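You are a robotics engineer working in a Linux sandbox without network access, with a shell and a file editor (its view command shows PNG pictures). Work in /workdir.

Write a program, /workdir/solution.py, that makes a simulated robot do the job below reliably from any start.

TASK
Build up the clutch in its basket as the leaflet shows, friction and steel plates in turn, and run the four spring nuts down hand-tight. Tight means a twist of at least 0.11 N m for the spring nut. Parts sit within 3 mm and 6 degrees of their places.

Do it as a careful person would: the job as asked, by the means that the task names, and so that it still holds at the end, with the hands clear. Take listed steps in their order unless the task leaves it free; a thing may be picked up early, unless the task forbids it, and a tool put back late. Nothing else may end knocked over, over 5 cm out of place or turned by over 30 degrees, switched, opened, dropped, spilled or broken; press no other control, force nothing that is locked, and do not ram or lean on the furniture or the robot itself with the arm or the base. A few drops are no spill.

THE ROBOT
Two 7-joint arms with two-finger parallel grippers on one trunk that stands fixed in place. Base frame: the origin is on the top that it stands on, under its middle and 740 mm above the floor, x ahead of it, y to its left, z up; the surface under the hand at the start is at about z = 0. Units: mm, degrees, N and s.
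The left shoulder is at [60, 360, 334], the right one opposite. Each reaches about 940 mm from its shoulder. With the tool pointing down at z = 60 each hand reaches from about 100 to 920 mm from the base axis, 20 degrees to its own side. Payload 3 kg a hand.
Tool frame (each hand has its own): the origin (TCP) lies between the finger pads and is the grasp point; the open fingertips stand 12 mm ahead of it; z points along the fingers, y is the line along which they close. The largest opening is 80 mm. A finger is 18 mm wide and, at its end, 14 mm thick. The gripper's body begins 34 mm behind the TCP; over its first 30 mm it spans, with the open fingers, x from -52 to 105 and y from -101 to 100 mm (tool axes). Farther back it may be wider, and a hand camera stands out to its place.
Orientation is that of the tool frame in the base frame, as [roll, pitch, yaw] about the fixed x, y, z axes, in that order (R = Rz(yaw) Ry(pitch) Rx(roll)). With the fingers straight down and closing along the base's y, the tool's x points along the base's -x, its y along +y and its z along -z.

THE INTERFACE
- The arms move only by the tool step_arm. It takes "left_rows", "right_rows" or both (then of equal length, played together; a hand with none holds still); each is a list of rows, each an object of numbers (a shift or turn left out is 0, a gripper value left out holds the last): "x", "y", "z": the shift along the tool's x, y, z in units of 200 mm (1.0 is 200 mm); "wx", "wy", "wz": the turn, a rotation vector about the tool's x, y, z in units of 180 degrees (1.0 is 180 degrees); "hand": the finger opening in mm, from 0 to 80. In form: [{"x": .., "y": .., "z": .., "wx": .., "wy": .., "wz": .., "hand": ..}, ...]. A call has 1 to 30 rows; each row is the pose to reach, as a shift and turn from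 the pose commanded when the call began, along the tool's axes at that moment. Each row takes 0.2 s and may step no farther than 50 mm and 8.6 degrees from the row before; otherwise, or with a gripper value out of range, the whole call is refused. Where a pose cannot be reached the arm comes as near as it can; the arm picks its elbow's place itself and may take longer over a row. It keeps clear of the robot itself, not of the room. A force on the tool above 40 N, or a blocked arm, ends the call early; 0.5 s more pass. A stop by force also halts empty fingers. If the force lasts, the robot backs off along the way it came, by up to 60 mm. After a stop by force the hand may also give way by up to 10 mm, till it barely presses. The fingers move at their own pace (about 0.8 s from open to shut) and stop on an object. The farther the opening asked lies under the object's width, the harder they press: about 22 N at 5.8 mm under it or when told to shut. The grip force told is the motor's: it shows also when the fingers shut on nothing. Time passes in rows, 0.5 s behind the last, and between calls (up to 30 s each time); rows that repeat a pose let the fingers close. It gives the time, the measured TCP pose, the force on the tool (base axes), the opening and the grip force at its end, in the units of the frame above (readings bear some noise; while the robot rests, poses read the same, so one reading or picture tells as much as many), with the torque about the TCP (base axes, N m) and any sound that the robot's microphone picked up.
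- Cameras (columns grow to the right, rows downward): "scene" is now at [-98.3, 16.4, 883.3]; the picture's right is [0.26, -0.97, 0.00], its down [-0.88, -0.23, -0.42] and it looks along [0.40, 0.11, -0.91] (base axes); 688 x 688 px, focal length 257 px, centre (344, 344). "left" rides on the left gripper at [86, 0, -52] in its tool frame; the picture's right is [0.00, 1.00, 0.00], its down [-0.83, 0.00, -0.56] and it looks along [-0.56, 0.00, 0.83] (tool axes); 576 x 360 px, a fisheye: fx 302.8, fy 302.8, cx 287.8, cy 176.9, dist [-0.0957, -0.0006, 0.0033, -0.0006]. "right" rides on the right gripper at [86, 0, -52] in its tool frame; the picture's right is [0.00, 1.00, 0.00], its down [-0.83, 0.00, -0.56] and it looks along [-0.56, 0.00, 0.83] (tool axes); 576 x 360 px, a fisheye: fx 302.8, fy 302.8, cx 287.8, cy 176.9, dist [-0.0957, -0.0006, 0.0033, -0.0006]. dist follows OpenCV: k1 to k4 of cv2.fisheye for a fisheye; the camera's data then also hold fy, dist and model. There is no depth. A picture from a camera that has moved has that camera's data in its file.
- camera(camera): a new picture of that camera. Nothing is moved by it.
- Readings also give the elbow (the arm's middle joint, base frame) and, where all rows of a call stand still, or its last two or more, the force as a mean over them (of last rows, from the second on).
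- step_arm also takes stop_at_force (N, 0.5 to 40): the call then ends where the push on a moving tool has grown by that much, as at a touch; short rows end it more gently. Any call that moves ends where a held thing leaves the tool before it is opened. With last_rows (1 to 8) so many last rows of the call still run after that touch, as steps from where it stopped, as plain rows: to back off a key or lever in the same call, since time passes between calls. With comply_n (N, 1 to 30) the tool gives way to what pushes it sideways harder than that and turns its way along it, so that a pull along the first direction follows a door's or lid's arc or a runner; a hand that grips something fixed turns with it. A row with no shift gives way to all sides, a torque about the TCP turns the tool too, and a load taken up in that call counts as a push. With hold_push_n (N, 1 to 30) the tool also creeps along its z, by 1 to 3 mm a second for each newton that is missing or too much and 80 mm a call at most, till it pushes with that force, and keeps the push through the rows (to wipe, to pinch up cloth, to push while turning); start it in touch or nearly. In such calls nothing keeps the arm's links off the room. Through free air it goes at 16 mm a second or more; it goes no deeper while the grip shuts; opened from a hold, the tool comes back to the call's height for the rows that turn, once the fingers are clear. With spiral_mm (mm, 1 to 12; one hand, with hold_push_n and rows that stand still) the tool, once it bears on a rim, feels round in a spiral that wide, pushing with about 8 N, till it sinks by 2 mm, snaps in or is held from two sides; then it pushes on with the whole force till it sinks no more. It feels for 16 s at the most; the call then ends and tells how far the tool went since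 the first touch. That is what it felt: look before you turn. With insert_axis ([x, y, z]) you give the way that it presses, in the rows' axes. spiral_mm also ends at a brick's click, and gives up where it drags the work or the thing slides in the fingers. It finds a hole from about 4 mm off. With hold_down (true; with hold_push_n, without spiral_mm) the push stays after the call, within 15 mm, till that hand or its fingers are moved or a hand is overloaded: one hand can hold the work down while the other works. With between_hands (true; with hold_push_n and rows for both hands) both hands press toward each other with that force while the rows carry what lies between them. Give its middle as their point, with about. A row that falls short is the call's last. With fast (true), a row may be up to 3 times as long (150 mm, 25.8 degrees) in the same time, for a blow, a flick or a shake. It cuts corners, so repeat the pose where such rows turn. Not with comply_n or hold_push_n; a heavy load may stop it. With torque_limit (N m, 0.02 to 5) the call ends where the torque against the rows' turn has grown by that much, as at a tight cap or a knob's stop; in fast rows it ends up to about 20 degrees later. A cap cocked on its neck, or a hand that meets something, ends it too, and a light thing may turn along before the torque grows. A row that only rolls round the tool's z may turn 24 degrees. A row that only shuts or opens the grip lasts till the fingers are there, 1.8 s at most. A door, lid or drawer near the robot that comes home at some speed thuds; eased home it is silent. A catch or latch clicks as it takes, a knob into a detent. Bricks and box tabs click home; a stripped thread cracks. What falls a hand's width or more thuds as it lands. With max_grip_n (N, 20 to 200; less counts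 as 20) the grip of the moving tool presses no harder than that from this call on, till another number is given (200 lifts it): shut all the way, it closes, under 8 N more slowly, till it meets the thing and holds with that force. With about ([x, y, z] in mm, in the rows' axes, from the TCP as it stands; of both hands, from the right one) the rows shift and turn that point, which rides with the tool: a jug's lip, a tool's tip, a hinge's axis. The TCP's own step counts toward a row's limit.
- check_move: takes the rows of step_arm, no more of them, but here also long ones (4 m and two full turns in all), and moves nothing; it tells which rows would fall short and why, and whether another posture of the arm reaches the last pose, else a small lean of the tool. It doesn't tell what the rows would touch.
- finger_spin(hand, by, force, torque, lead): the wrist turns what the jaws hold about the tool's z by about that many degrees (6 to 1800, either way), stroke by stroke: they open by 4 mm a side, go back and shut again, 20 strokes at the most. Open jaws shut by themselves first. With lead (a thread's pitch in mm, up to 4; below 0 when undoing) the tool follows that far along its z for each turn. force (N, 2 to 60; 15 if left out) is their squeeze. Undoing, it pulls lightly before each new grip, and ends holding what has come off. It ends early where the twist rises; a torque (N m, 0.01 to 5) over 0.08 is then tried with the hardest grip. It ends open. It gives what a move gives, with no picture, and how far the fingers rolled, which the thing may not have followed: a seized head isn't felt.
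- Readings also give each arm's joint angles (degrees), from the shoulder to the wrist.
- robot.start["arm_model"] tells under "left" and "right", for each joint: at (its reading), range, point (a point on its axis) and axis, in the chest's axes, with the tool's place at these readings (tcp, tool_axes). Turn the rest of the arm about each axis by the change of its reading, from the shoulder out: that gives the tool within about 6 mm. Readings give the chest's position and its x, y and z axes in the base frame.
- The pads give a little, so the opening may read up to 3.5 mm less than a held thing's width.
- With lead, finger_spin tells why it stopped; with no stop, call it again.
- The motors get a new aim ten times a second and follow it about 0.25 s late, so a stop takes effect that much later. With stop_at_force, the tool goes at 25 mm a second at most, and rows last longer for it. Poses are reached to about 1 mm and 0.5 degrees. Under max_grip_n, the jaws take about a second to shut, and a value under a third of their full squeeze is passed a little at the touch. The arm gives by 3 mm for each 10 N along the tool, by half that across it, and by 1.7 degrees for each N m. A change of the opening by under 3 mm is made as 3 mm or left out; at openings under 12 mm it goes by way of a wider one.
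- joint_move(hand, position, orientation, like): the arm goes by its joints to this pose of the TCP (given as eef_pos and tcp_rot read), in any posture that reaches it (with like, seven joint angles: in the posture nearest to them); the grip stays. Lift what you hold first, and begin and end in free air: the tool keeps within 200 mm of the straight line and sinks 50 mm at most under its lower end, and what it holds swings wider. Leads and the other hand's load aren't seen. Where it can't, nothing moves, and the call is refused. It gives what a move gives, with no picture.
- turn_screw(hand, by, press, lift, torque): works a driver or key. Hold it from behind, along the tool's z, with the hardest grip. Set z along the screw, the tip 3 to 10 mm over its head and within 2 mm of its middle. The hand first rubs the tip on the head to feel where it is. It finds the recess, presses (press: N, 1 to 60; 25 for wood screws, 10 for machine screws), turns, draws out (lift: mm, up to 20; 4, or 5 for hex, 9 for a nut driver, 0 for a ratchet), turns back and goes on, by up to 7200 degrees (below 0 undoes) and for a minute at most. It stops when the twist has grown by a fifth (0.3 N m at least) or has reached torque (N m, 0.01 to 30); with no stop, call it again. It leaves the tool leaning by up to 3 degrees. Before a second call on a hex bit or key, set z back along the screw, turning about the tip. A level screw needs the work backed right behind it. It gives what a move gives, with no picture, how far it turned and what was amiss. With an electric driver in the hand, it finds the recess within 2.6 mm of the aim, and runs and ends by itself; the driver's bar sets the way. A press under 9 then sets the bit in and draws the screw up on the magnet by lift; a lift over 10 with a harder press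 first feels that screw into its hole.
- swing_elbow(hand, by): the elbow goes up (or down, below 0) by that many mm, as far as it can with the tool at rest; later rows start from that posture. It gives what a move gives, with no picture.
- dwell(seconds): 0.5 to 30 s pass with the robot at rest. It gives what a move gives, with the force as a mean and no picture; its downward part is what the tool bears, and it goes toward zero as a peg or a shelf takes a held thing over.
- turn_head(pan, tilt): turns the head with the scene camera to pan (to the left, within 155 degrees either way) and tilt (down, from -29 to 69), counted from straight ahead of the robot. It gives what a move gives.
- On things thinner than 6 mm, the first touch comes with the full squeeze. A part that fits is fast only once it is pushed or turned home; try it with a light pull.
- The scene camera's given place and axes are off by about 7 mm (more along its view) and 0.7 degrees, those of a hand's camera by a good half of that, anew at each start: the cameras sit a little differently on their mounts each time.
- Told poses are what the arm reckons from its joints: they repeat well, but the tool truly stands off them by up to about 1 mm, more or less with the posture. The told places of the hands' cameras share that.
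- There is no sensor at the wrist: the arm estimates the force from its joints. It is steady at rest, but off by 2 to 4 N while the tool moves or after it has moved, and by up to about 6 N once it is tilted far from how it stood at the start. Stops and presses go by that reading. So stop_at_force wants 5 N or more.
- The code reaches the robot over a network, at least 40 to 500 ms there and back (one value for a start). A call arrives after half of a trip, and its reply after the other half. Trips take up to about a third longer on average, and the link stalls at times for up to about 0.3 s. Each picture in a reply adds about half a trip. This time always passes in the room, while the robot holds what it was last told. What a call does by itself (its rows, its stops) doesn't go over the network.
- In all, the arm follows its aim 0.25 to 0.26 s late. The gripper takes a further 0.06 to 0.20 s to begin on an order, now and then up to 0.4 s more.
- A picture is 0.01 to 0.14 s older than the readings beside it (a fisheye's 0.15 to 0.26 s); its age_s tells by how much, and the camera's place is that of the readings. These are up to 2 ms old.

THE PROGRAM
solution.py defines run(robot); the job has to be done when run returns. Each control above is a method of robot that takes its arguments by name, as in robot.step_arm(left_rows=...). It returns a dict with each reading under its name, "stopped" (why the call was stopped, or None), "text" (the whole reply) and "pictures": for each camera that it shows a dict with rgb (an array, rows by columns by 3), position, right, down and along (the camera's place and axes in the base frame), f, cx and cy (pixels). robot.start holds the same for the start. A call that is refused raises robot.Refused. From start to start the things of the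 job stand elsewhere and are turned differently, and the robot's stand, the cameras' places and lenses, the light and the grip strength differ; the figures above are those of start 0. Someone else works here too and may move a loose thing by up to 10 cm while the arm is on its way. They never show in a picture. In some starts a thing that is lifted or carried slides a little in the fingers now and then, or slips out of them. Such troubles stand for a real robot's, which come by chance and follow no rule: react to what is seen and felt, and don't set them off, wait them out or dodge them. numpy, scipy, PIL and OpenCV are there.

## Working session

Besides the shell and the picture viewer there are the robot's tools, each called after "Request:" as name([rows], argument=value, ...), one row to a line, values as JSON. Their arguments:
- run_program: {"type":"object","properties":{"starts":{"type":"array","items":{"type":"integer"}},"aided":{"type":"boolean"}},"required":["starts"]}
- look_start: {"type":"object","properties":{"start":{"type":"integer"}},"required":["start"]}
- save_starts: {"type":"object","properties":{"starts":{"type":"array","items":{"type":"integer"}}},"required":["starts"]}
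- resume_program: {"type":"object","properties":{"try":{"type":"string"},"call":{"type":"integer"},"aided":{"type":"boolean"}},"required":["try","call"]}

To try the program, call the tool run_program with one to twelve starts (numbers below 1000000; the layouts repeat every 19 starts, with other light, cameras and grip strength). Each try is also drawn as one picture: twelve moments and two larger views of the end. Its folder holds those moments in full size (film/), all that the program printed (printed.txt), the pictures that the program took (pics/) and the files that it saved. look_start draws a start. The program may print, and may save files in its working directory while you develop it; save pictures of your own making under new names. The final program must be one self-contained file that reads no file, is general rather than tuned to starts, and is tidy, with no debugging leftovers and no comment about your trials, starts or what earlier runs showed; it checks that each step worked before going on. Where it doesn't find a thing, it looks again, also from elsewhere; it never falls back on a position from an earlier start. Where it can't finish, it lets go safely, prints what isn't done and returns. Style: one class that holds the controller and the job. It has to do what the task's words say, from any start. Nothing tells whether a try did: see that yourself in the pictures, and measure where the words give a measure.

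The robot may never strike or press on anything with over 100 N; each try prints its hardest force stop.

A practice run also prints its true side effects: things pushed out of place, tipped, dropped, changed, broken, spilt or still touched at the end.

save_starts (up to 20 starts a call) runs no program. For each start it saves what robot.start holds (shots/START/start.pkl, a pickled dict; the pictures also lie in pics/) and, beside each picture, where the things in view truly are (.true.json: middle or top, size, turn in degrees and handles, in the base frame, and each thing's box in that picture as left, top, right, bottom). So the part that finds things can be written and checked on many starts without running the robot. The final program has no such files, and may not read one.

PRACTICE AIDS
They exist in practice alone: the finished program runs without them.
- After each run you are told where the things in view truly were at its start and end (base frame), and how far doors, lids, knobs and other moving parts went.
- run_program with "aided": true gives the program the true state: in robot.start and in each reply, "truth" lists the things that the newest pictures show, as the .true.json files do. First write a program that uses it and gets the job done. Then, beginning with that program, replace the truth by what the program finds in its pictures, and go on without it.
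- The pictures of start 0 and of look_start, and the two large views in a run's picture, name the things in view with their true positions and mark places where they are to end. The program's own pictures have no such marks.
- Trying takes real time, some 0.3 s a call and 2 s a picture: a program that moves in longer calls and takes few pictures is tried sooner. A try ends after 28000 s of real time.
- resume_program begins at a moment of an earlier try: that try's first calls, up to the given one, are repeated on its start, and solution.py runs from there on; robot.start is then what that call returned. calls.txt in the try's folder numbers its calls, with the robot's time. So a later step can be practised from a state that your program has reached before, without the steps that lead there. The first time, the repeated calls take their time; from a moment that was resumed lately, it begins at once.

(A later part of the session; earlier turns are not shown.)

```bash
cd /workdir; ls; wc -l src/*.py; cat src/a_geometry.py src/b_parts.py
```

```text
__pycache__
all_truth.txt
ba.py
cam.py
clutch.py
core.py
dev.py
dev2.py
devrun.py
dv.py
dw.py
kin.py
lg.sh
meas.py
mk.sh
mk0.sh
mont.py
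mounts.pkl
parts0.py
pics
refit.pkl
refit.py
runs
shots
solution.py
src
start0
t1.py
t10.py
t2.py
t3.py
t4.py
t5.py
t6.py
t7.py
t8.py
t9.py
u1.py
u2.py
u3.py
u4.py
u5.py
u6.py
u7.py
v
vis.py
x0.npy
xl.npy
xr.npy
   74 src/a_geometry.py
  127 src/b_parts.py
  161 src/c_pictures.py
  100 src/d_room.py
  307 src/e_job.py
  387 src/f_work.py
 1156 total
"""Builds up a motorcycle clutch in its basket with two arms and their hand cameras (units: mm, degrees, N)."""
from contextlib import suppress
from itertools import product
from types import SimpleNamespace as Record

import cv2
import numpy as np
from scipy.ndimage import gaussian_filter1d, maximum_filter
from scipy.spatial.transform import Rotation


# ---------------------------------------------------------------- poses (4 x 4 matrices)

def pose(x=0.0, y=0.0, z=0.0, rx=0.0, ry=0.0, rz=0.0):
    """A shift and a rotation vector as one matrix."""
    T = np.eye(4)
    T[:3, :3] = cv2.Rodrigues(np.radians([float(rx), ry, rz]))[0]
    T[:3, 3] = x, y, z
    return T


def numbers(T):
    """The six numbers that pose() makes T of."""
    return np.r_[T[:3, 3], Rotation.from_matrix(T[:3, :3]).as_rotvec(degrees=True)]


def inverse(T):
    return np.linalg.inv(T)


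def carry(T, points):
    return np.asarray(points, float) @ T[:3, :3].T + T[:3, 3]


def nudged(T, *change):
    """T shifted, and turned about its own origin, along the axes of the frame that it is given in."""
    moved = pose(*change)
    moved[:3, :3] = moved[:3, :3] @ T[:3, :3]
    moved[:3, 3] += T[:3, 3]
    return moved


def heading(T):
    """The turn about the vertical, read from the y axis, which stays level when T is pitched."""
    return np.degrees(np.arctan2(-T[0, 1], T[1, 1]))


def lean(T):
    return np.degrees(np.arccos(np.clip(T[2, 2], -1, 1)))


def apart(A, B):
    return np.hypot(*(A[:2, 3] - B[:2, 3]))


def wrap(angle, period=360.0):
    return (angle + period / 2) % period - period / 2


def line(poses, pace):
    """Steps of at most pace mm and 8 degrees from pose to pose."""
    path = []
    for first, last in zip(poses, poses[1:]):
        change = numbers(inverse(first) @ last)
        count = int(max(np.linalg.norm(change[:3]) / pace, np.linalg.norm(change[3:]) / 8)) + 1
        path += [first @ pose(*change * (i + 1) / count) for i in range(count)]
    return path


def tool(x, y, z, yaw=0.0, pitch=0.0):
    """A hand that points down; with pitch its fingers swing toward its camera's side."""
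    return pose(x, y, z, rz=yaw) @ pose(ry=pitch + 180)


# ---------------------------------------------------------------- the parts

def shape(radius, *layers, **facts):
    """Stacks layers (z0, z1, outline test[, edges seen: t top, b bottom, s sides]) to a solid with its edges.

    The layers' heights count from the part's foot, its frame lies half way up.
    """
    cell, spacing, height = 0.1 + 0.05 * (radius > 45), 0.6 + radius / 50, max(layer[1] for layer in layers)
    half = int(radius / cell) + 12
    x, y = np.meshgrid(*[np.arange(-half, half + 1, dtype=np.float32) * cell] * 2)
    r, angle = np.hypot(x, y), np.arctan2(y, x)
    eighth, quarter = wrap(angle, np.pi / 4), wrap(angle - np.pi / 4, np.pi / 2)
    g = Record(r=r, square=np.maximum(abs(x), abs(y)), along8=r * np.cos(eighth), across8=abs(r * np.sin(eighth)),
               along4=r * np.cos(quarter), across4=abs(r * np.sin(quarter)))
    g.post = np.hypot(g.along4 - POST_CIRCLE, g.across4)
    part = Record(radius=radius, height=height, cell=cell, half=half, slabs=[], walls=[], **facts)
    points, tangents = [], []
    for z0, z1, test, *seen in layers:
        z0, z1, seen, solid = z0 - height / 2, z1 - height / 2, seen[0] if seen else 'tbs', np.uint8(test(g))
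        if z1 > z0:
            part.slabs.append((z0, z1, cv2.erode(solid, np.ones((3, 3))) > 0))
        for chain in cv2.findContours(solid, cv2.RETR_LIST, cv2.CHAIN_APPROX_NONE)[0]:
            line = gaussian_filter1d((chain[:, 0] - half) * cell, 2, axis=0, mode='wrap')
            ahead, behind = np.roll(line, -5, 0) - line, line - np.roll(line, 5, 0)
            way = (ahead + behind) / np.linalg.norm(ahead + behind, axis=1, keepdims=True)
            bend = abs(wrap(np.arctan2(*ahead.T) - np.arctan2(*behind.T), 2 * np.pi))
            length = np.cumsum(np.linalg.norm(line - np.roll(line, 1, 0), axis=1))
            picks = np.searchsorted(length, np.arange(0, length[-1], spacing))
            picks = picks[bend[picks] < 0.4]
            for z in [z0] * ('b' in seen) + [z1] * ('t' in seen):
                points.append(np.c_[line[picks], np.full(len(picks), z)])
                tangents.append(np.c_[way[picks], np.zeros(len(picks))])
            if 's' in seen and z1 - z0 > 2.5:
                corner = (bend > 0.7) & (bend >= np.roll(bend, 1)) & (bend > np.roll(bend, -1))
                smooth = gaussian_filter1d(way, 6, axis=0, mode='wrap')
                part.walls.append((line, smooth, corner, bend < 0.4, np.arange(z0 + 1, z1 - 0.5, spacing)))
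    part.points, part.tangents = np.vstack(points), np.vstack(tangents)
    return part


POST_CIRCLE = 26.0
# period: the turn after which a part looks the same (0: round); tint: its log red/green, log blue/green and
# log brightness against its surroundings, between the radii of band; proof: how well tint and edges together
# must match before a blot in a picture counts as this part.
PARTS = {
    'basket': shape(
        76, (9, 25.5, lambda g: g.square < 70, 't'), (25.5, 42.4, lambda g: g.r < 63, 't'),
        (42.4, 67.5, lambda g: (g.r > 56.8) & (g.r < 63) & (g.across8 > 7.9)),
        (67.5, 70.8, lambda g: (g.r > 59.2) & (g.r < 62.1) & (g.across8 > 10.3), 't'),
        (42.4, 59, lambda g: g.square < 7.25, 'ts'), (59, 61, lambda g: g.square < 5.2, 't'),
        period=90, tint=(-0.47, 0.13, -0.4), band=(68, 88)),
    'hub': shape(
        55, (0, 3, lambda g: g.r < 55, 'tb'), (3, 15.2, lambda g: (g.r < 38.4) & (g.square > 7.3), 't'),
        (3, 13, lambda g: (g.r < 41.2) & (g.r > 37) & (g.across8 > 4.5)), (15.2, 41.8, lambda g: g.post < 5.6),
        (41.8, 56, lambda g: g.post < 3, 's'), (56, 58.5, lambda g: g.post < 2, 't'),
        period=90, tint=(-0.13, 0.23, 0), band=(0, 55), proof=0.85),
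    'pressure plate': shape(
        55.5, (0, 3.8, lambda g: (g.r < 55.3) & (g.post > 6.3), 'tb'), (3.8, 15.8, lambda g: g.r < 13.2),
        period=90, tint=(-0.18, 0.29, 0), band=(0, 55), proof=0.95),
    'friction plate': shape(
        64, (0, 2.3, lambda g: ((g.r < 55.45) | (g.along8 < 63.4) & (g.across8 < 6.3)) & (g.r > 43), 't'),
        (2.3, 3, lambda g: (g.r < 55) & (g.r > 43.5), ''),
        period=45, tint=(0.16, 0, -0.19), band=(43, 55), proof=0.7),
    'steel plate': shape(
        55.5, (0, 1, lambda g: (g.r < 55.5) & ((g.r > 42.1) | (g.along8 > 39) & (g.across8 < 3)), 't'),
        (1, 1.8, lambda g: (g.r < 55) & (g.r > 42.6), ''),
        period=45, tint=(-0.19, 0.33, 0), band=(42, 55), proof=1.05),
    'lifter': shape(
        36, (0, 4.4, lambda g: ((g.r < 16.4) | (g.along4 < 35) & (g.across4 < 9) & (g.along4 + g.across4 < 40))
             & (g.post > 3.5) & (g.r > 5.9), 'tb'),
        (4.4, 9.2, lambda g: (g.r < 16.4) & (g.r > 14.2), 't'),
        period=90, tint=(0, -0.39, 0), band=(0, 35), proof=0.65),
    'washer': shape(
        19, (0, 3, lambda g: (g.r < 19) & (g.r > 10.4), 'tb'),
        period=0, tint=(0.03, -0.46, 0), band=(10, 19), proof=0.75),
    'bearing': shape(
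        13, (0, 8.8, lambda g: (g.r < 13) & (g.r > 5.4)), (8.8, 8.8, lambda g: (g.r < 11) & (g.r > 7.5), 't'),
        period=0, tint=(-0.25, 0.5, 0), band=(0, 13), proof=0.8),
    'spring': shape(
        9, (0, 24, lambda g: (g.r < 8.95) & (g.r > 6.5)),
        period=0, tint=(0.73, 0.11, -0.9), band=(0, 10), proof=0.75),
    'pin': shape(
        8, (0, 7.6, lambda g: g.r < 4.2, 'bs'), (7.6, 16, lambda g: g.r < 7.9), (16, 18, lambda g: g.r < 6.5, 't'),
        period=0, tint=(0.07, -0.64, 0), band=(0, 8), proof=0.7),
    'nut': shape(
        8, (0, 2.4, lambda g: g.r < 6.5, 'b'), (2.4, 15, lambda g: (g.r < 7.9) & (g.r > 3.3)),
        period=0, tint=(-0.1, 0.16, -0.65), band=(0, 8), proof=0.7)}


def foot(part, T):
    """The height of the part's lowest point."""
    return T[2, 3] - abs(T[2, 2]) * part.height / 2 - np.hypot(*T[:2, 2]) * part.radius


def blocked(part, points, eye):
    """Which points the part hides from the eye (all in the part's own frame)."""
    ray = eye - points
    reach = np.linalg.norm(ray, axis=1)
    ray /= reach[:, None]
    nearest, span = -np.sum(points * ray, axis=1), part.radius + part.height / 2
    first, last = np.maximum(nearest - span, 0.4), np.minimum(nearest + span, reach)
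    rise = np.where(abs(ray[:, 2]) < 1e-4, 1e-4, ray[:, 2])
    hidden = np.zeros(len(points), bool)
    for z0, z1, solid in part.slabs:
        a, b = (z0 + 0.1 - points[:, 2]) / rise, (z1 - 0.1 - points[:, 2]) / rise
        a, b = np.maximum(np.minimum(a, b), first), np.minimum(np.maximum(a, b), last)
        ask = np.flatnonzero((b > a) & ~hidden)
        t = a[ask, None] + (b - a)[ask, None] * np.linspace(0, 1, 16)
        cells = np.rint((points[ask, None, :2] + t[..., None] * ray[ask, None, :2]) / part.cell).astype(int)
        cells = np.clip(cells + part.half, 0, 2 * part.half)
        hidden[ask] = solid[cells[..., 1], cells[..., 0]].any(axis=1)
    return hidden


def edges(part, eye):
    """Points and directions of the part's edges and outlines that the eye sees."""
    points, tangents = [part.points], [part.tangents]
    for line, way, corner, even, heights in part.walls:
        facing = np.sign(way[:, 0] * (eye[1] - line[:, 1]) - way[:, 1] * (eye[0] - line[:, 0]))
        feet = line[corner | even & (facing != np.roll(facing, 1))]
        points.append(np.c_[np.repeat(feet, len(heights), 0), np.tile(heights, len(feet))])
        tangents.append(np.tile([0, 0, 1.0], (len(feet) * len(heights), 1)))
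    points, tangents = np.vstack(points), np.vstack(tangents)
    seen = ~blocked(part, points, eye)
    return points[seen], tangents[seen]
```

```bash
cd /workdir; cat src/c_pictures.py src/d_room.py
```

```text
# ---------------------------------------------------------------- pictures

def prepare(picture, camera, opening):
    """A hand camera's picture with its colour slopes, in units of the grain, where the hand is not in the way."""
    view = Record(**picture, told=np.eye(4))
    u, _, vt = np.linalg.svd(np.array([view.right, view.down, view.along], float).T)
    view.told[:3, :3], view.told[:3, 3] = u @ vt, view.position
    height, width = view.rgb.shape[:2]
    column, row = np.meshgrid(np.arange(width) - view.cx, np.arange(height) - view.cy)
    view.valid = np.uint8((np.hypot(column, row) < 0.91 * view.f) & (row < 0.6 * view.f - 0.15 * abs(column)))
    view.valid[[0, 1, -2, -1]] = view.valid[:, [0, 1, -2, -1]] = 0
    for side in (-1, 1):
        corners = [(x, side * (opening / 2 + y), z) for x in (-10, 10) for y, z in FINGER_PROFILE]
        pixels = project(view, carry(inverse(camera), corners))
        cv2.fillConvexPoly(view.valid, cv2.convexHull(np.int32(pixels)), 0)
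    view.smooth = cv2.GaussianBlur(view.rgb.astype(np.float32), (0, 0), 0.7)
    channels = view.smooth @ np.float32([[1, 1, 0.5], [1.5, -1, 0.5], [0.5, 0, -1]])
    dx, dy = (cv2.Scharr(channels, cv2.CV_32F, *order) for order in ((1, 0), (0, 1)))
    grain = np.maximum(np.percentile(np.hypot(dx, dy)[view.valid > 0], 40, axis=0), 16)
    view.dx, view.dy = dx, dy = [np.float32(d / grain * view.valid[..., None]) for d in (dx, dy)]
    doubled = np.stack([np.sum(dx * dx - dy * dy, -1), np.sum(2 * dx * dy, -1)], -1)
    view.grain = cv2.GaussianBlur(doubled / (np.sum(dx * dx + dy * dy, -1, keepdims=True) + 30), (0, 0), 0.8)
    return view


def project(view, points):
    """Pixels of points that are given in the camera's frame."""
    x, y, z = np.moveaxis(points, -1, 0)
    r = np.maximum(np.hypot(x, y), 1e-6)
    angle = np.arctan2(r, z)
    bent = np.where(angle < 1.4, angle * np.polyval([*view.dist[::-1], 1], angle * angle), 9) / r
    return np.stack([x * bent * view.f + view.cx, y * bent * view.fy + view.cy], -1)


def sample(image, pixels, blend=cv2.INTER_LINEAR):
    """The image's values at any array of pixels."""
    flat = np.float32(pixels).reshape(-1, 2)
    padded = np.zeros((len(flat) // 256 + 1, 256, 2), np.float32)
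    padded.reshape(-1, 2)[:len(flat)] = flat
    values = cv2.remap(image, padded, None, blend).reshape(-1, *image.shape[2:])
    return values[:len(flat)].reshape(*pixels.shape[:-1], *image.shape[2:])


def in_sight(view, points, others=()):
    """Which points (camera's frame) lie in the picture and not behind the other (part, pose) pairs."""
    seen = sample(view.valid, project(view, points), cv2.INTER_NEAREST) > 0
    for other, placed in others:
        there = inverse(placed)
        seen[seen] = ~blocked(other, carry(there, points[seen]), there[:3, 3])
    return seen


def pixels_and_normals(view, placed, points, tangents):
    pixels = project(view, carry(placed, points))
    way = project(view, carry(placed, points + 0.1 * tangents)) - pixels
    return pixels, way[:, ::-1] * [1, -1] / np.maximum(np.linalg.norm(way, axis=1, keepdims=True), 1e-9)


def crossings(view, pixels, normals, reach):
    """The places and strengths of the picture's edges along each normal."""
    steps = np.arange(-reach - 1, reach + 1.1, 0.5)
    line = pixels[:, None] + steps[:, None] * normals[:, None]
    dx, dy, (nx, ny) = sample(view.dx, line), sample(view.dy, line), np.float32(normals.T[..., None, None])
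    across, along = np.sum((dx * nx + dy * ny) ** 2, -1), np.sum((dy * nx - dx * ny) ** 2, -1)
    level = gaussian_filter1d(np.sqrt(across), 1.0, axis=1)
    before, here, after = level[:, :-2], level[:, 1:-1], level[:, 2:]
    peak = (here > before) & (here >= after)
    places = steps[1:-1] + 0.25 * (after - before) / np.where(peak, 2 * here - before - after, np.inf)
    strength = np.maximum(across - 2 * along, 0) / (across + along + 12)
    return places, peak * strength[:, 1:-1] * (0.5 + 0.5 * here / (here.max(1, keepdims=True) + 1e-6))


def fit(sights, spread, reach=3.0):
    """Finds the numbers x that lay edges best on pictures.

    sights: (view, part, x -> the part's pose in the camera's frame, solids in the way) for each sight;
    spread: how far each number may be expected from 0; reach: how many pixels the edges may be off at first.
    Gives x and, for each sight, the share of its edges that lie on the picture's.
    """
    x = np.zeros(len(spread))
    for blurs in ((reach, reach / 1.5, reach / 2.2), (max(reach / 3, 1.0), 0.8), (0.6, 0.6)):
        found = []
        for view, part, placed, others in sights:
            T = placed(x)
            points, tangents = edges(part, inverse(T)[:3, 3])
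            seen = in_sight(view, carry(T, points), others)
            points = points[seen]
            pixels, normals = pixels_and_normals(view, T, points, tangents[seen])
            places, strength = crossings(view, pixels, normals, 2.5 * blurs[0])
            slope = np.zeros((len(points), len(x)))
            for i, step in enumerate(np.eye(len(x)) * 0.05):
                moved = placed(x + step)
                if not np.array_equal(moved, T):
                    slope[:, i] = np.sum((project(view, carry(moved, points)) - pixels) * normals, 1) / 0.05
            found.append((slope, places + (slope @ x)[:, None], strength))
        for blur in np.repeat(blurs, 4):
            matrix, vector, shares = np.diag(1 / np.square(spread)), np.zeros(len(x)), []
            for slope, places, strength in found:
                weight = strength * np.exp(-0.5 * ((places - (slope @ x)[:, None]) / blur) ** 2)
                shares.append(np.minimum(weight.sum(1), 1).sum() / max(len(weight), 20))
                weight /= (weight.sum(1, keepdims=True) + 0.25) * blur ** 2 * 2
                matrix += slope.T @ (slope * weight.sum(1, keepdims=True))
                vector += slope.T @ np.sum(weight * places, 1)
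            x = np.linalg.solve(matrix, vector)
    return x, np.array(shares)


def refine(view, part, placed, spread, reach=2.5, others=()):
    """The share of fitting edges and the pose (base frame) of one part that is near a given pose."""
    x, shares = fit([(view, part, lambda x: view.eye @ nudged(placed, *x), [(o, view.eye @ T) for o, T in others])],
                    spread, reach)
    return shares[0], nudged(placed, *x)


def match(view, part, placed, reach, rise=(0,), stride=1.6):
    """Slides the part's edges over the picture, reach mm either way; gives the best score and its pose."""
    T = view.eye @ placed
    points, tangents = edges(part, inverse(T)[:3, 3])
    points, tangents = (a[::len(points) // 130 + 1] for a in (points, tangents))
    nx, ny = pixels_and_normals(view, T, points, tangents)[1].T
    steps = np.linspace(-reach, reach, 2 * int(reach * view.f / np.linalg.norm(T[:3, 3]) / stride) + 3)
    shifts = np.stack(np.meshgrid(steps, steps, rise), -1).reshape(-1, 3)
    points, grain, scores = np.float32(carry(T, points)), np.c_[nx * nx - ny * ny, 2 * nx * ny], []
    for some in np.array_split(np.float32(shifts @ view.eye[:3, :3].T), len(shifts) // 400 + 1):
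        scores.extend(np.mean(np.sum(sample(view.grain, project(view, points + some[:, None])) * grain, -1), 1))
    return max(scores), nudged(placed, *shifts[np.argmax(scores)])


def ground(view, level=15.0, cell=2.0):
    """The picture as a map of a level plane: its points, where it is known, and its tints against the surroundings."""
    camera = inverse(view.eye)
    half = min(1.1 * camera[2, 3] + 130, 400)
    steps = np.arange(-half, half, cell)
    points = np.stack(np.meshgrid(camera[0, 3] + steps, camera[1, 3] + steps, [level]), -1)[:, :, 0]
    pixels = project(view, carry(view.eye, points))
    known = sample(view.valid, pixels, cv2.INTER_NEAREST) > 0
    known &= np.linalg.norm(points - camera[:3, 3], axis=-1) < 2.2 * (camera[2, 3] - level) + 20
    tints = np.log(sample(view.smooth, pixels) + 6) @ np.float32([[1, 0, 0], [-1, -1, 1], [0, 1, 0]])
    tints = np.where(known[..., None], tints - np.median(tints[known], 0), 0)
    coded = np.uint8(np.clip(tints * [100, 100, 50] + 128, 0, 255))
    near, far = ((cv2.medianBlur(coded, int(span / cell) | 1) - 128.0) / [100, 100, 50] for span in (60, 240))
    return Record(points=points, known=known, cell=cell, fine=tints - near, coarse=tints - far)


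def seeds(plane, part, free):
    """The free places of a ground map whose tint suits the part, best first."""
    tint, weights = np.array(part.tint), np.array([1, 1, 0.08])
    contrast = plane.coarse if part.band[1] - part.band[0] > 30 or part.radius > 70 else plane.fine
    amount = contrast @ (tint * weights) / (tint ** 2 @ weights)
    stray = np.sqrt((contrast - amount[..., None] * tint) ** 2 @ weights / (tint ** 2 @ weights))
    likeness = np.float32(np.clip(np.minimum(amount, 1.5) - 0.7 * stray, 0, 1) * (plane.known & free))
    inner, outer = part.band
    steps = np.arange(-(outer // plane.cell) - 6, outer // plane.cell + 7) * plane.cell
    r = np.hypot(*np.meshgrid(steps, steps))
    band, around = (r >= inner) & (r <= outer), (r > outer + 4) & (r < outer + 12) | (r < inner - 6)
    response = cv2.filter2D(likeness, -1, band / band.sum() - around / around.sum(), borderType=cv2.BORDER_CONSTANT)
    peaks = (response == maximum_filter(response, int(outer * 1.5 / plane.cell) | 1)) & (response > 0.12) & free
    order = np.argsort(-response[peaks])
    return plane.points[peaks][order], response[peaks][order]


# ---------------------------------------------------------------- the hand, the board and the leaflet's steps

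def block(x0, x1, y0, y1, z0, z1, spacing):
    """Points on the faces of a box."""
    sides = [np.linspace(a, b, int((b - a) / spacing) + 2) for a, b in ((x0, x1), (y0, y1), (z0, z1))]
    grid = np.stack(np.meshgrid(*sides), -1)
    shell = np.ones(grid.shape[:3], bool)
    shell[1:-1, 1:-1, 1:-1] = False
    return grid[shell]


def hand_points(opening):
    finger = FINGER + [0, opening / 2, 0]
    return np.vstack([PALM, finger, finger * [1, -1, 1]])


def paint(heights, outline, top):
    """Raises a height map (1 mm cells) to top within the convex hull of some points."""
    hull = cv2.convexHull(np.int32(np.rint(outline[:, 1::-1] - MAP_CORNER[::-1])))
    column, row, width, height = cv2.boundingRect(np.clip(hull, 0, np.array(heights.shape[::-1], np.int32) - 1))
    inside = cv2.fillConvexPoly(np.zeros((height, width), np.uint8), np.int32(hull - [column, row]), 1)
    window = heights[row:row + height, column:column + width]
    np.maximum(window, inside * np.float32(top), out=window)


def height_at(heights, points):
    cells = np.clip(np.rint(points[..., :2] - MAP_CORNER).astype(int), 0, np.array(heights.shape) - 1)
    return heights[cells[..., 0], cells[..., 1]]


def room(heights, placed, points):
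    """How far the points of a placed body could sink before they touch the height map."""
    points = carry(placed, points)
    return np.min(points[:, 2] - height_at(heights, points))


def widened(heights, margin):
    return cv2.dilate(heights, cv2.getStructuringElement(cv2.MORPH_ELLIPSE if margin < 6 else 0, (2 * margin + 1,) * 2))


def circle(x, y, radius):
    angles = np.linspace(0, 2 * np.pi, 32, endpoint=False)
    return np.c_[x + radius * np.cos(angles), y + radius * np.sin(angles), 0 * angles]


TIP = 12.0
CAMERA = pose(86, 0, -51.6) @ pose(ry=-34.22) @ pose(rz=90)
FINGER_PROFILE = [(-1, 13), (14, 13), (-1, -8), (36, -34), (8, -34)]
FINGER = np.vstack([block(-9, 9, 0, 13.5, -5, TIP, 2.5), block(-10, 10, 2, 23, -19, -5, 4),
                    block(-11, 11, 8, 34, -34, -19, 4)])
PALM = np.vstack([block(-30, 30, -102, 102, -100, -32, 7), block(-52, -30, -22, 22, -85, -44, 7),
                  block(30, 105, -24, 24, -90, -50, 7), block(-55, 55, -55, 55, -270, -100, 14)])
MAP_CORNER, MAP_SIZE = np.array([-150, -750]), (950, 1550)

# The work board as seen from the basket's axis: boxes (x0, x1, y0, y1, top) and posts (x, y, radius, top).
BOARD, RACK, TRUNK = 9.0, 16.0, 900.0
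RACKS = [(178, y) for y in (-320, -160, 0, 160, 320)]
BOXES = ([(-81, 260, -420, 420, BOARD), (245, 261, -420, 420, 20)]
         + [(x - 60, x + 60, y + side - 3, y + side + 3, RACK) for x, y in RACKS for side in (-27, 27)]
         + [(43, 73, y - 2, y + 2, RACK) for y in (-139, -111)]
         + [(272 + rise * 0.38, 500, -250, 270, rise + 10) for rise in range(0, 330, 10)])
POSTS = [(13, y, 4.5, 17.2) for y in (-215, -270, -325, -380)] + [(73, -330, 11.5, 17.2)]
SPARE_PLACES = [(x, y) for x in (95, 150) for y in range(-360, 361, 40)]

# How each part is held from above: height of the fingertips over its foot, how much higher they may go, the
# width gripped, the opening on the way there (a smaller one grips from inside) and the hand's turn against the basket.
GRIPS = {kind: Record(tips=tips, slack=slack, width=width, opening=opening, turn=turn)
         for kind, tips, slack, width, opening, turn in [
             ('washer', -1.5, 2.2, 38, 52, 0), ('hub', 27, 0, 62.7, 78, 45), ('pressure plate', 6, 4, 26.4, 42, 0),
             ('friction plate', -3.5, 4.2, 57, 42, 0), ('steel plate', -3.5, 4.2, 51.7, 37, 0),
             ('spring', 14.5, 3, 17.3, 31, 45), ('lifter', 0.8, 0.5, 70, 80, 45), ('nut', 7.5, 2.5, 16, 29, 45),
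             ('bearing', 2.5, 2, 26, 39, 0), ('pin', 9.2, 2, 16, 29, 0)]}

# The leaflet's steps: the part, the part that locates it and its place on that, and three heights: of its foot when
# seated, of what the foot has to clear on the way in, and of what the fingertips would come down on.
STUDS = [circle(0, 0, POST_CIRCLE)[i, :2] for i in (4, 20, 12, 28)]
STEPS = [Record(kind=kind, on=on, place=place, foot=foot, entry=entry, ledge=ledge)
         for kind, on, place, foot, entry, ledge in [
             ('washer', 'basket', (0, 0), 43.2, 61, 42.6), ('hub', 'basket', (0, 0), 46.2, 71, 62),
             ('friction plate', 'basket', (0, 0), 49.6, 73, 62), ('steel plate', 'hub', (0, 0), 52.7, 73, 62),
             ('friction plate', 'basket', (0, 0), 54.5, 73, 62), ('steel plate', 'hub', (0, 0), 57.5, 73, 62),
             ('friction plate', 'basket', (0, 0), 59.3, 73, 62), ('pressure plate', 'hub', (0, 0), 62.3, 105, 66),
             *[('spring', 'hub', stud, 66.1, 105, 78) for stud in STUDS], ('lifter', 'hub', (0, 0), 90.2, 105, 66),
             *[('nut', 'hub', stud, 94.6, 105, 99.6) for stud in STUDS],
             ('bearing', 'lifter', (0, 0), 94.6, 105, 99.6), ('pin', 'bearing', (0, 0), 95.8, 105, 103.5)]]
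RINGS = 'friction plate', 'steel plate'
NUT_TORQUE, THREAD_PITCH, THREAD_LENGTH = 0.12, 1.0, 7.0
PITCHES = [0, 18, 30, 40, 47, 52, 57, -20, -28, -33]
LOOK_HEIGHT = 50.0

# Where a hand looks from: distance and bearing from its arm's base, height, the hand's turn and its pitch.
LOOKOUTS = {'right': [(330, 25, 170, 0, 40), (330, 72, 170, 0, 40), (560, 62, 190, 0, 34), (480, 35, 170, 0, 34)],
            'left': [(350, 22, 170, 0, 40), (420, -12, 170, 0, 34)]}
MORE_LOOKOUTS = {'right': [(310, 50, 120, 0, 30), (400, 10, 150, 0, 20), (420, 50, 140, 0, 25), (340, 90, 150, 0, 30),
                           (600, 45, 200, 0, 10), (520, 80, 190, 0, 25), (330, -5, 190, 0, 30)],
                 'left': [(340, -25, 170, 0, 35), (500, 5, 190, 0, 15), (330, 45, 170, 0, 30), (340, -60, 190, 0, 30)]}
PARKS = {'right': (400, -13, 350, 13, 0), 'left': (416, 35, 400, 35, 0)}
MIRROR = {'right': 1, 'left': -1}
```

```bash
cd /workdir; cat src/e_job.py
```

```text
class ClutchJob:
    """The controller of both arms and the job: find each part, fetch it, fit it and check that it sits."""

    def __init__(self, robot):
        self.robot, self.state = robot, robot.start
        self.aim = {hand: self.told(hand) for hand in PARKS}
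        self.base = {hand: np.add(robot.start['arm_model'][hand]['point'][0], robot.start['chest position'])
                     for hand in PARKS}
        self.mount = {hand: np.eye(4) for hand in PARKS}
        self.parked = set()
        self.site = None
        self.floor = np.zeros(MAP_SIZE, np.float32)
        self.seen_site = {}
        self.loose = []
        self.last_seen = {}
        self.fitted = []
        self.load = None

    # ------------------------------------------------------------ moving

    def told(self, hand):
        T = pose(*self.state[f'{hand}_eef_pos'])
        T[:3, :3] = Rotation.from_euler('xyz', self.state[f'{hand}_tcp_rot'], degrees=True).as_matrix()
        return T

    def width(self, hand):
        return self.state[f'{hand}_grip_width']

    def obey(self, hand, reply):
        """Takes over the reply to a call in which the robot chose the hand's way itself."""
        self.state = reply
        self.aim[hand] = self.told(hand)

    def rows(self, hand, path, opening=None):
        extra = {} if opening is None else {'hand': float(np.clip(opening, 0, 80))}
        changes = [numbers(inverse(self.aim[hand]) @ T) / np.repeat([200, 180], 3) for T in path]
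        return {f'{hand}_rows': [dict(zip(('x', 'y', 'z', 'wx', 'wy', 'wz'), c.tolist()), **extra) for c in changes]}

    def move(self, hand, *goals, pace=40.0, opening=None, rest=0, **options):
        """Goes straight from goal to goal, pace mm a row; tells whether the hand got through."""
        path = line([self.aim[hand], *goals], pace)
        path += path[-1:] * rest
        self.parked.discard(hand)
        for rows in (path[i:i + 30] for i in range(0, len(path), 30)):
            self.state = self.robot.step_arm(**self.rows(hand, rows, opening), **options)
            told, passed = self.told(hand), [self.aim[hand], *rows]
            lag = numbers(inverse(rows[-1]) @ told)
            if self.state['stopped']:
                self.aim[hand] = min(line(passed, 0.2), key=lambda T: np.linalg.norm(T[:3, 3] - told[:3, 3]))
                return False
            if np.abs(lag).max() > 2.5 and any('out of reach' in key for key in self.state):
                self.aim[hand] = told
                return False
            # Rows count from the pose last commanded, which is never told: the readings keep its estimate true.
            whole, last = (np.linalg.norm(T[:3, 3] - rows[-1][:3, 3]) for T in (passed[0], passed[-2]))
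            settled = whole > 3 and last < 13
            self.aim[hand] = rows[-1] @ pose(*lag * 0.5 * settled)
        return True

    def rise(self, hand, by, **options):
        return self.move(hand, nudged(self.aim[hand], 0, 0, by), **options)

    def set_fingers(self, hand, opening):
        self.move(hand, self.aim[hand], opening=opening)

    def around(self, hand, T):
        """A pose as distance and bearing from the arm's base, height, the wrist's turn from that bearing, and pitch."""
        x, y = T[:2, 3] - self.base[hand][:2]
        bearing, fingers = np.degrees(np.arctan2(y, x)), (pose(rz=-heading(T)) @ T)[:3, 2]
        return np.array([np.hypot(x, y), bearing, T[2, 3], wrap(MIRROR[hand] * (heading(T) - bearing) - 45) + 45,
                         np.degrees(np.arctan2(-fingers[0], -fingers[2]))])

    def from_around(self, hand, distance, bearing, z, turn, pitch):
        x, y = self.base[hand][:2] + distance * pose(rz=bearing)[:2, 0]
        return tool(x, y, z, bearing + MIRROR[hand] * turn, pitch)

    def arc(self, hand, first, last, pace):
        """Poses from one to the other that swing round the arm's base and keep the wrist within its range."""
        a, b = self.around(hand, first), self.around(hand, last)
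        change = np.abs(b - a)
        length = np.linalg.norm([change[0], np.radians(change[1]) * max(a[0], b[0]), change[2]])
        count = int(max(length, 5 * np.hypot((b - a) @ [0, 1, 0, MIRROR[hand], 0], change[4])) / pace) + 1
        return [self.from_around(hand, *p) for p in np.linspace(a, b, count + 1)[1:-1]] + [last]

    def travel(self, hand, goal, opening=None, ignore=None):
        """Goes up, over to above the goal and down to it, no higher than the things on the way demand."""
        heights = self.heights(ignore)
        heights = widened(heights * (heights < TRUNK), 12)
        body = np.vstack([hand_points(w) for w in (self.width(hand), opening or self.width(hand))])
        if self.load is not None:
            body = np.vstack([body, carry(self.load.held, PARTS[self.load.kind].points)])
        path = [self.aim[hand], *self.arc(hand, self.aim[hand], goal, 32)]
        need = np.array([np.clip(12 - room(heights, T, body), 0, 200) for T in path])
        index = np.arange(len(path))
        need = np.maximum(need, np.maximum(need[np.maximum(index - 1, 0)], need[np.minimum(index + 1, index[-1])]))
        lifts = np.max(need - 14 * abs(index[:, None] - index), axis=1)
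        path = [nudged(T, 0, 0, lift) for T, lift in zip(path, lifts)]
        if lifts[0] > 10 and not self.move(hand, path[0], pace=25 if self.load is None else 12):
            return False
        return self.move(hand, *path[1:], path[-1], goal, opening=opening, rest=1)

    def can_reach(self, hand, *goals):
        """Whether the arm can go through these poses, if need be after taking up a fresh posture."""
        self.make_way(hand)
        if np.abs(self.state[f'{hand}_joint angles'])[[2, 4]].max() > 55:
            self.park(hand)
        path = [T for first, last in zip([self.aim[hand], *goals], goals) for T in self.arc(hand, first, last, 200)]
        try:
            if 'every row is in reach' in self.robot.check_move(**self.rows(hand, path[-30:]))['text']:
                return True
        except self.robot.Refused:
            pass
        if hand in self.parked:
            return False
        self.park(hand)
        return self.can_reach(hand, *goals)

    def park(self, hand):
        """Takes the hand out of the way and gives the arm its plain posture, with the elbow up."""
        if hand in self.parked:
            return
        home, (_, bearing, _, turn, _) = self.from_around(hand, *PARKS[hand]), PARKS[hand]
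        if not self.travel(hand, home):
            self.rise(hand, max(230 - self.aim[hand][2, 3], 0), pace=20)
        if self.aim[hand][2, 3] > 150:
            angles = Rotation.from_matrix(home[:3, :3]).as_euler('xyz', degrees=True)
            with suppress(self.robot.Refused):
                self.obey(hand, self.robot.joint_move(hand=hand, position=home[:3, 3].tolist(), orientation=angles.tolist(),
                                                      like=[MIRROR[hand] * bearing, -25, 0, 140, 0, 65, -turn]))
        self.parked.add(hand)

    def make_way(self, hand):
        self.park('left' if hand == 'right' else 'right')

    # ------------------------------------------------------------ what is where

    def set_site(self, basket):
        """Fixes the frame of the basket's axis at table height, and with it the map of the board."""
        self.site = pose(*basket[:2, 3], rz=wrap(heading(basket), 90))
        self.seen_site = dict.fromkeys(PARKS, self.site)
        self.fitted = [Record(kind='basket', pose=pose(z=PARTS['basket'].height / 2))]
        self.floor[:] = 0
        for x0, x1, y0, y1, top in BOXES:
            paint(self.floor, carry(self.site, block(x0, x1, y0, y1, 0, 0, 1000)), top)
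        for x, y, radius, top in POSTS:
            paint(self.floor, carry(self.site, circle(x, y, radius)), top)
        paint(self.floor, carry(self.site, block(-70, 70, -70, 70, 0, 0, 1000)), 26)
        paint(self.floor, carry(self.site, circle(0, 0, 69)), 43)
        paint(self.floor, carry(self.site, circle(0, 0, 63)), PARTS['basket'].height)
        paint(self.floor, circle(0, 0, 52), TRUNK)
        paint(self.floor, block(-150, 800, -750, -468, 0, 0, 2000), 140)

    def heights(self, ignore=None):
        """The height map of the board with all that stands on it."""
        heights = self.floor.copy()
        things = [(t.kind, t.pose) for t in self.loose if t is not ignore]
        for kind, T in things + [(t.kind, self.site @ t.pose) for t in self.fitted[1:]]:
            points = carry(T, PARTS[kind].points)
            for top in np.unique(np.ceil(points[:, 2])) if PARTS[kind].radius > 30 else [points[:, 2].max()]:
                paint(heights, points[points[:, 2] > top - 1] if PARTS[kind].radius > 30 else points, top)
        return heights

    # ------------------------------------------------------------ seeing

    def look(self, hand):
        picture = self.robot.camera(camera=hand)['pictures'][hand]
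        view = prepare(picture, CAMERA @ self.mount[hand], self.width(hand))
        view.eye, view.hand = inverse(view.told @ self.mount[hand]), hand
        return view

    def look_from(self, hand, lookout):
        self.make_way(hand)
        self.travel(hand, self.from_around(hand, *lookout), opening=80)
        return self.look(hand)

    def find_basket(self, views):
        part, found = PARTS['basket'], []
        for view in views:
            plane = ground(view, level=25)
            for (x, y, _), _ in list(zip(*seeds(plane, part, plane.known)))[:2]:
                guesses = [pose(x, y, part.height / 2, rz=yaw) for yaw in range(-20, 21, 5)]
                _, T = max((match(view, part, T, 24, (-12, -4, 4, 12), 2.6) for T in guesses), key=lambda m: m[0])
                share, T = refine(view, part, T, (5, 5, 5, 0.5, 0.5, 3), 5)
                found.append((share * np.mean(in_sight(view, carry(view.eye @ T, part.points))), T))
        share, T = max(found, key=lambda f: f[0], default=(0, None))
        return T if share > 0.25 else None

    def calibrate(self, hand):
        """Finds how the camera sits on the hand, from pictures of the basket all round."""
        distance, bearing = self.around(hand, self.site)[:2]
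        distance = max(distance, 350)
        for higher in (0, 25):
            views = [self.look_from(hand, (distance, bearing, z + higher, turn, pitch))
                     for z, turn, pitch in ((135, 0, 30), (130, -80, 0), (120, 45, 0), (145, 160, 0))]
            if self.solve_mount(hand, views):
                return views
        raise RuntimeError(f'the {hand} camera cannot be set up on the basket')

    def solve_mount(self, hand, views):
        part, basket = PARTS['basket'], self.site @ self.fitted[0].pose
        matrix, vector = [], []
        for view in views:
            view.eye = inverse(view.told)
            seen = refine(view, part, match(view, part, basket, 24, range(-16, 17, 4), 3)[1], (4, 4, 4, 1, 1, 2), 5)[1]
            matrix.append(np.c_[-view.told[:3, :3], np.eye(3)[:, :2]])
            vector.append(seen[:3, 3] - basket[:3, 3])
        first = np.linalg.lstsq(np.vstack(matrix), np.concatenate(vector), rcond=None)[0]
        mount, basket = pose(*first[:3]), nudged(basket, *first[3:])
        for reach in (7, 3):
            sights = [(view, part, lambda x, view=view, i=i: inverse(view.told @ pose(*x[10 + 6 * i:16 + 6 * i]) @ mount @ pose(*x[:6]))
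                       @ nudged(basket, *x[6:9], 0, 0, x[9]), ()) for i, view in enumerate(views)]
            x, shares = fit(sights, [3] * 3 + [0.5] * 3 + [2, 2, 0.5, 2] + ([0.35] * 3 + [0.1] * 3) * len(views), reach)
            mount, basket = mount @ pose(*x[:6]), nudged(basket, *x[6:9], 0, 0, x[9])
        if shares.min() < 0.3:
            return False
        self.mount[hand] = mount
        if hand == 'right':
            self.set_site(basket)
        return True

    def locate(self, view, kind, point, reach):
        """The likeliest way in which a part of this kind lies on the line of sight to a point low down on it."""
        part, camera, tries = PARTS[kind], inverse(view.eye)[:3, 3], []
        ways = [pose(rz=yaw) for yaw in np.arange(0, max(part.period, 1), 280 / part.radius)]
        if part.height > 1.5 * part.radius:
            ways += [pose(rz=yaw) @ pose(ry=90) for yaw in range(0, 180 if kind == 'spring' else 360, 20)]
            ways += [pose(ry=180)] * (kind != 'spring')
        near = height_at(self.floor, np.vstack([circle(*point[:2], r) for r in np.arange(0, part.radius + 15, 3)]))
        for level in np.intersect1d(near, [0, BOARD, RACK][:2 + (part.radius > 15)]):
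            for way in ways:
                up = -foot(part, way)
                x, y, _ = camera + (point - camera) * (level + min(up, 12) - camera[2]) / (point[2] - camera[2])
                score, T = match(view, part, pose(x, y, level + up) @ way, reach)
                tries.append((score - 0.3 * self.misfit(part, T), T))
        found = []
        for _, T in sorted(tries, key=lambda t: -t[0])[:4 if part.radius < 15 else 2]:
            share, T = refine(view, part, T, (2, 2, 0.3, 0.3, 0.3, 6))
            found.append(Record(kind=kind, pose=T, share=share - 0.15 * self.misfit(part, T) - 0.05 * (lean(T) > 135),
                                range=np.linalg.norm(T[:3, 3] - camera)))
        return max(found, key=lambda thing: thing.share, default=Record(share=0))

    def misfit(self, part, T):
        """Whether the part would float over the board's map or be sunk into it."""
        points = carry(T, part.points)
        under = height_at(self.floor, points if part.radius > 15 else T[:3, 3] + circle(0, 0, 3)).max()
        sunk = height_at(self.floor, T[:3, 3] + 0.7 * (points - T[:3, 3])) > foot(part, T) + 3
        return under < foot(part, T) - 3 or np.mean(sunk) > 0.06

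    def missing(self, kind):
        return sum(s.kind == kind for s in STEPS[len(self.fitted) - 1:]) - sum(t.kind == kind for t in self.loose)

    def notice(self, view, wanted=None):
        """Brings the list of loose things up to date with a picture."""
        camera = inverse(view.eye)[:3, 3]
        for thing in list(self.loose):
            distance = np.linalg.norm(thing.pose[:3, 3] - camera)
            if thing is wanted or distance < 0.75 * thing.range and self.clear_view(view, thing):
                point = thing.pose[:3, 3] - [0, 0, max(PARTS[thing.kind].height / 2 - 12, 0)]
                found = self.locate(view, thing.kind, point, 6)
                if found.share > 0.25:
                    vars(thing).update(vars(found))
                else:
                    self.forget(thing)
        kinds = [kind for kind in PARTS if self.missing(kind) > 0]
        plane = ground(view) if kinds else None
        for large in (True, False):
            offers, group = [], [kind for kind in kinds if (PARTS[kind].radius > 15) == large]
            free = self.unexplained(view, plane.points, large) if group else None
            for kind in group:
                for point, likeness in list(zip(*seeds(plane, PARTS[kind], free)))[:7]:
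                    if np.mean(plane.known[np.linalg.norm(plane.points - point, axis=-1) < PARTS[kind].radius + 3]) > 0.85:
                        found = self.locate(view, kind, point, 8)
                        if found.share > 0.25 and found.share + likeness > PARTS[kind].proof:
                            offers.append((found.share + likeness, found))
            for _, found in sorted(offers, key=lambda offer: -offer[0]):
                radius = PARTS[found.kind].radius
                close = [t for t in self.loose if apart(t.pose, found.pose) < max(radius, PARTS[t.kind].radius) + 4]
                if all(PARTS[t.kind].radius < radius - 10 for t in close):
                    self.loose = [t for t in self.loose if not any(t is c for c in close)]
                    self.loose.append(Record(**vars(found), failed=[]))

    def forget(self, thing):
        self.loose = [t for t in self.loose if t is not thing]

    def clear_view(self, view, thing):
        """Whether the thing, if it is still there, shows well in the picture."""
        others = [(PARTS[t.kind], view.eye @ t.pose) for t in self.loose if t is not thing and apart(t.pose, thing.pose) < 120]
        others.append((PARTS['basket'], view.eye @ self.site @ self.fitted[0].pose))
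        sight = thing.pose[:3, 3] - inverse(view.eye)[:3, 3]
        points = carry(view.eye @ thing.pose, PARTS[thing.kind].points)
        return -sight[2] > 0.55 * np.linalg.norm(sight) and np.mean(in_sight(view, points, others)) > 0.9

    def unexplained(self, view, points, large):
        """Which points lie in the work area and are not hidden by a known thing (with large: by a large one)."""
        taken = np.zeros_like(view.valid)
        things = [(t.kind, t.pose) for t in self.loose if PARTS[t.kind].radius > 15 or not large]
        for kind, T in things + [(t.kind, self.site @ t.pose) for t in self.fitted]:
            pixels = project(view, carry(view.eye @ T, PARTS[kind].points[::3]))
            pixels = pixels[np.abs(pixels - [view.cx, view.cy]).max(1) < 2 * view.f]
            if len(pixels):
                cv2.fillConvexPoly(taken, cv2.convexHull(np.int32(pixels)), 1)
        free = sample(taken, project(view, carry(view.eye, points)), cv2.INTER_NEAREST) == 0
        free &= (height_at(self.floor, points) < 22) & (points[..., 0] > 0) & (points[..., 1] < 660)
        for middle, radius in [(base[:2], 92) for base in self.base.values()] + [((0, 0), 75)]:
            free &= np.linalg.norm(points[..., :2] - middle, axis=-1) > radius
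        return free
```

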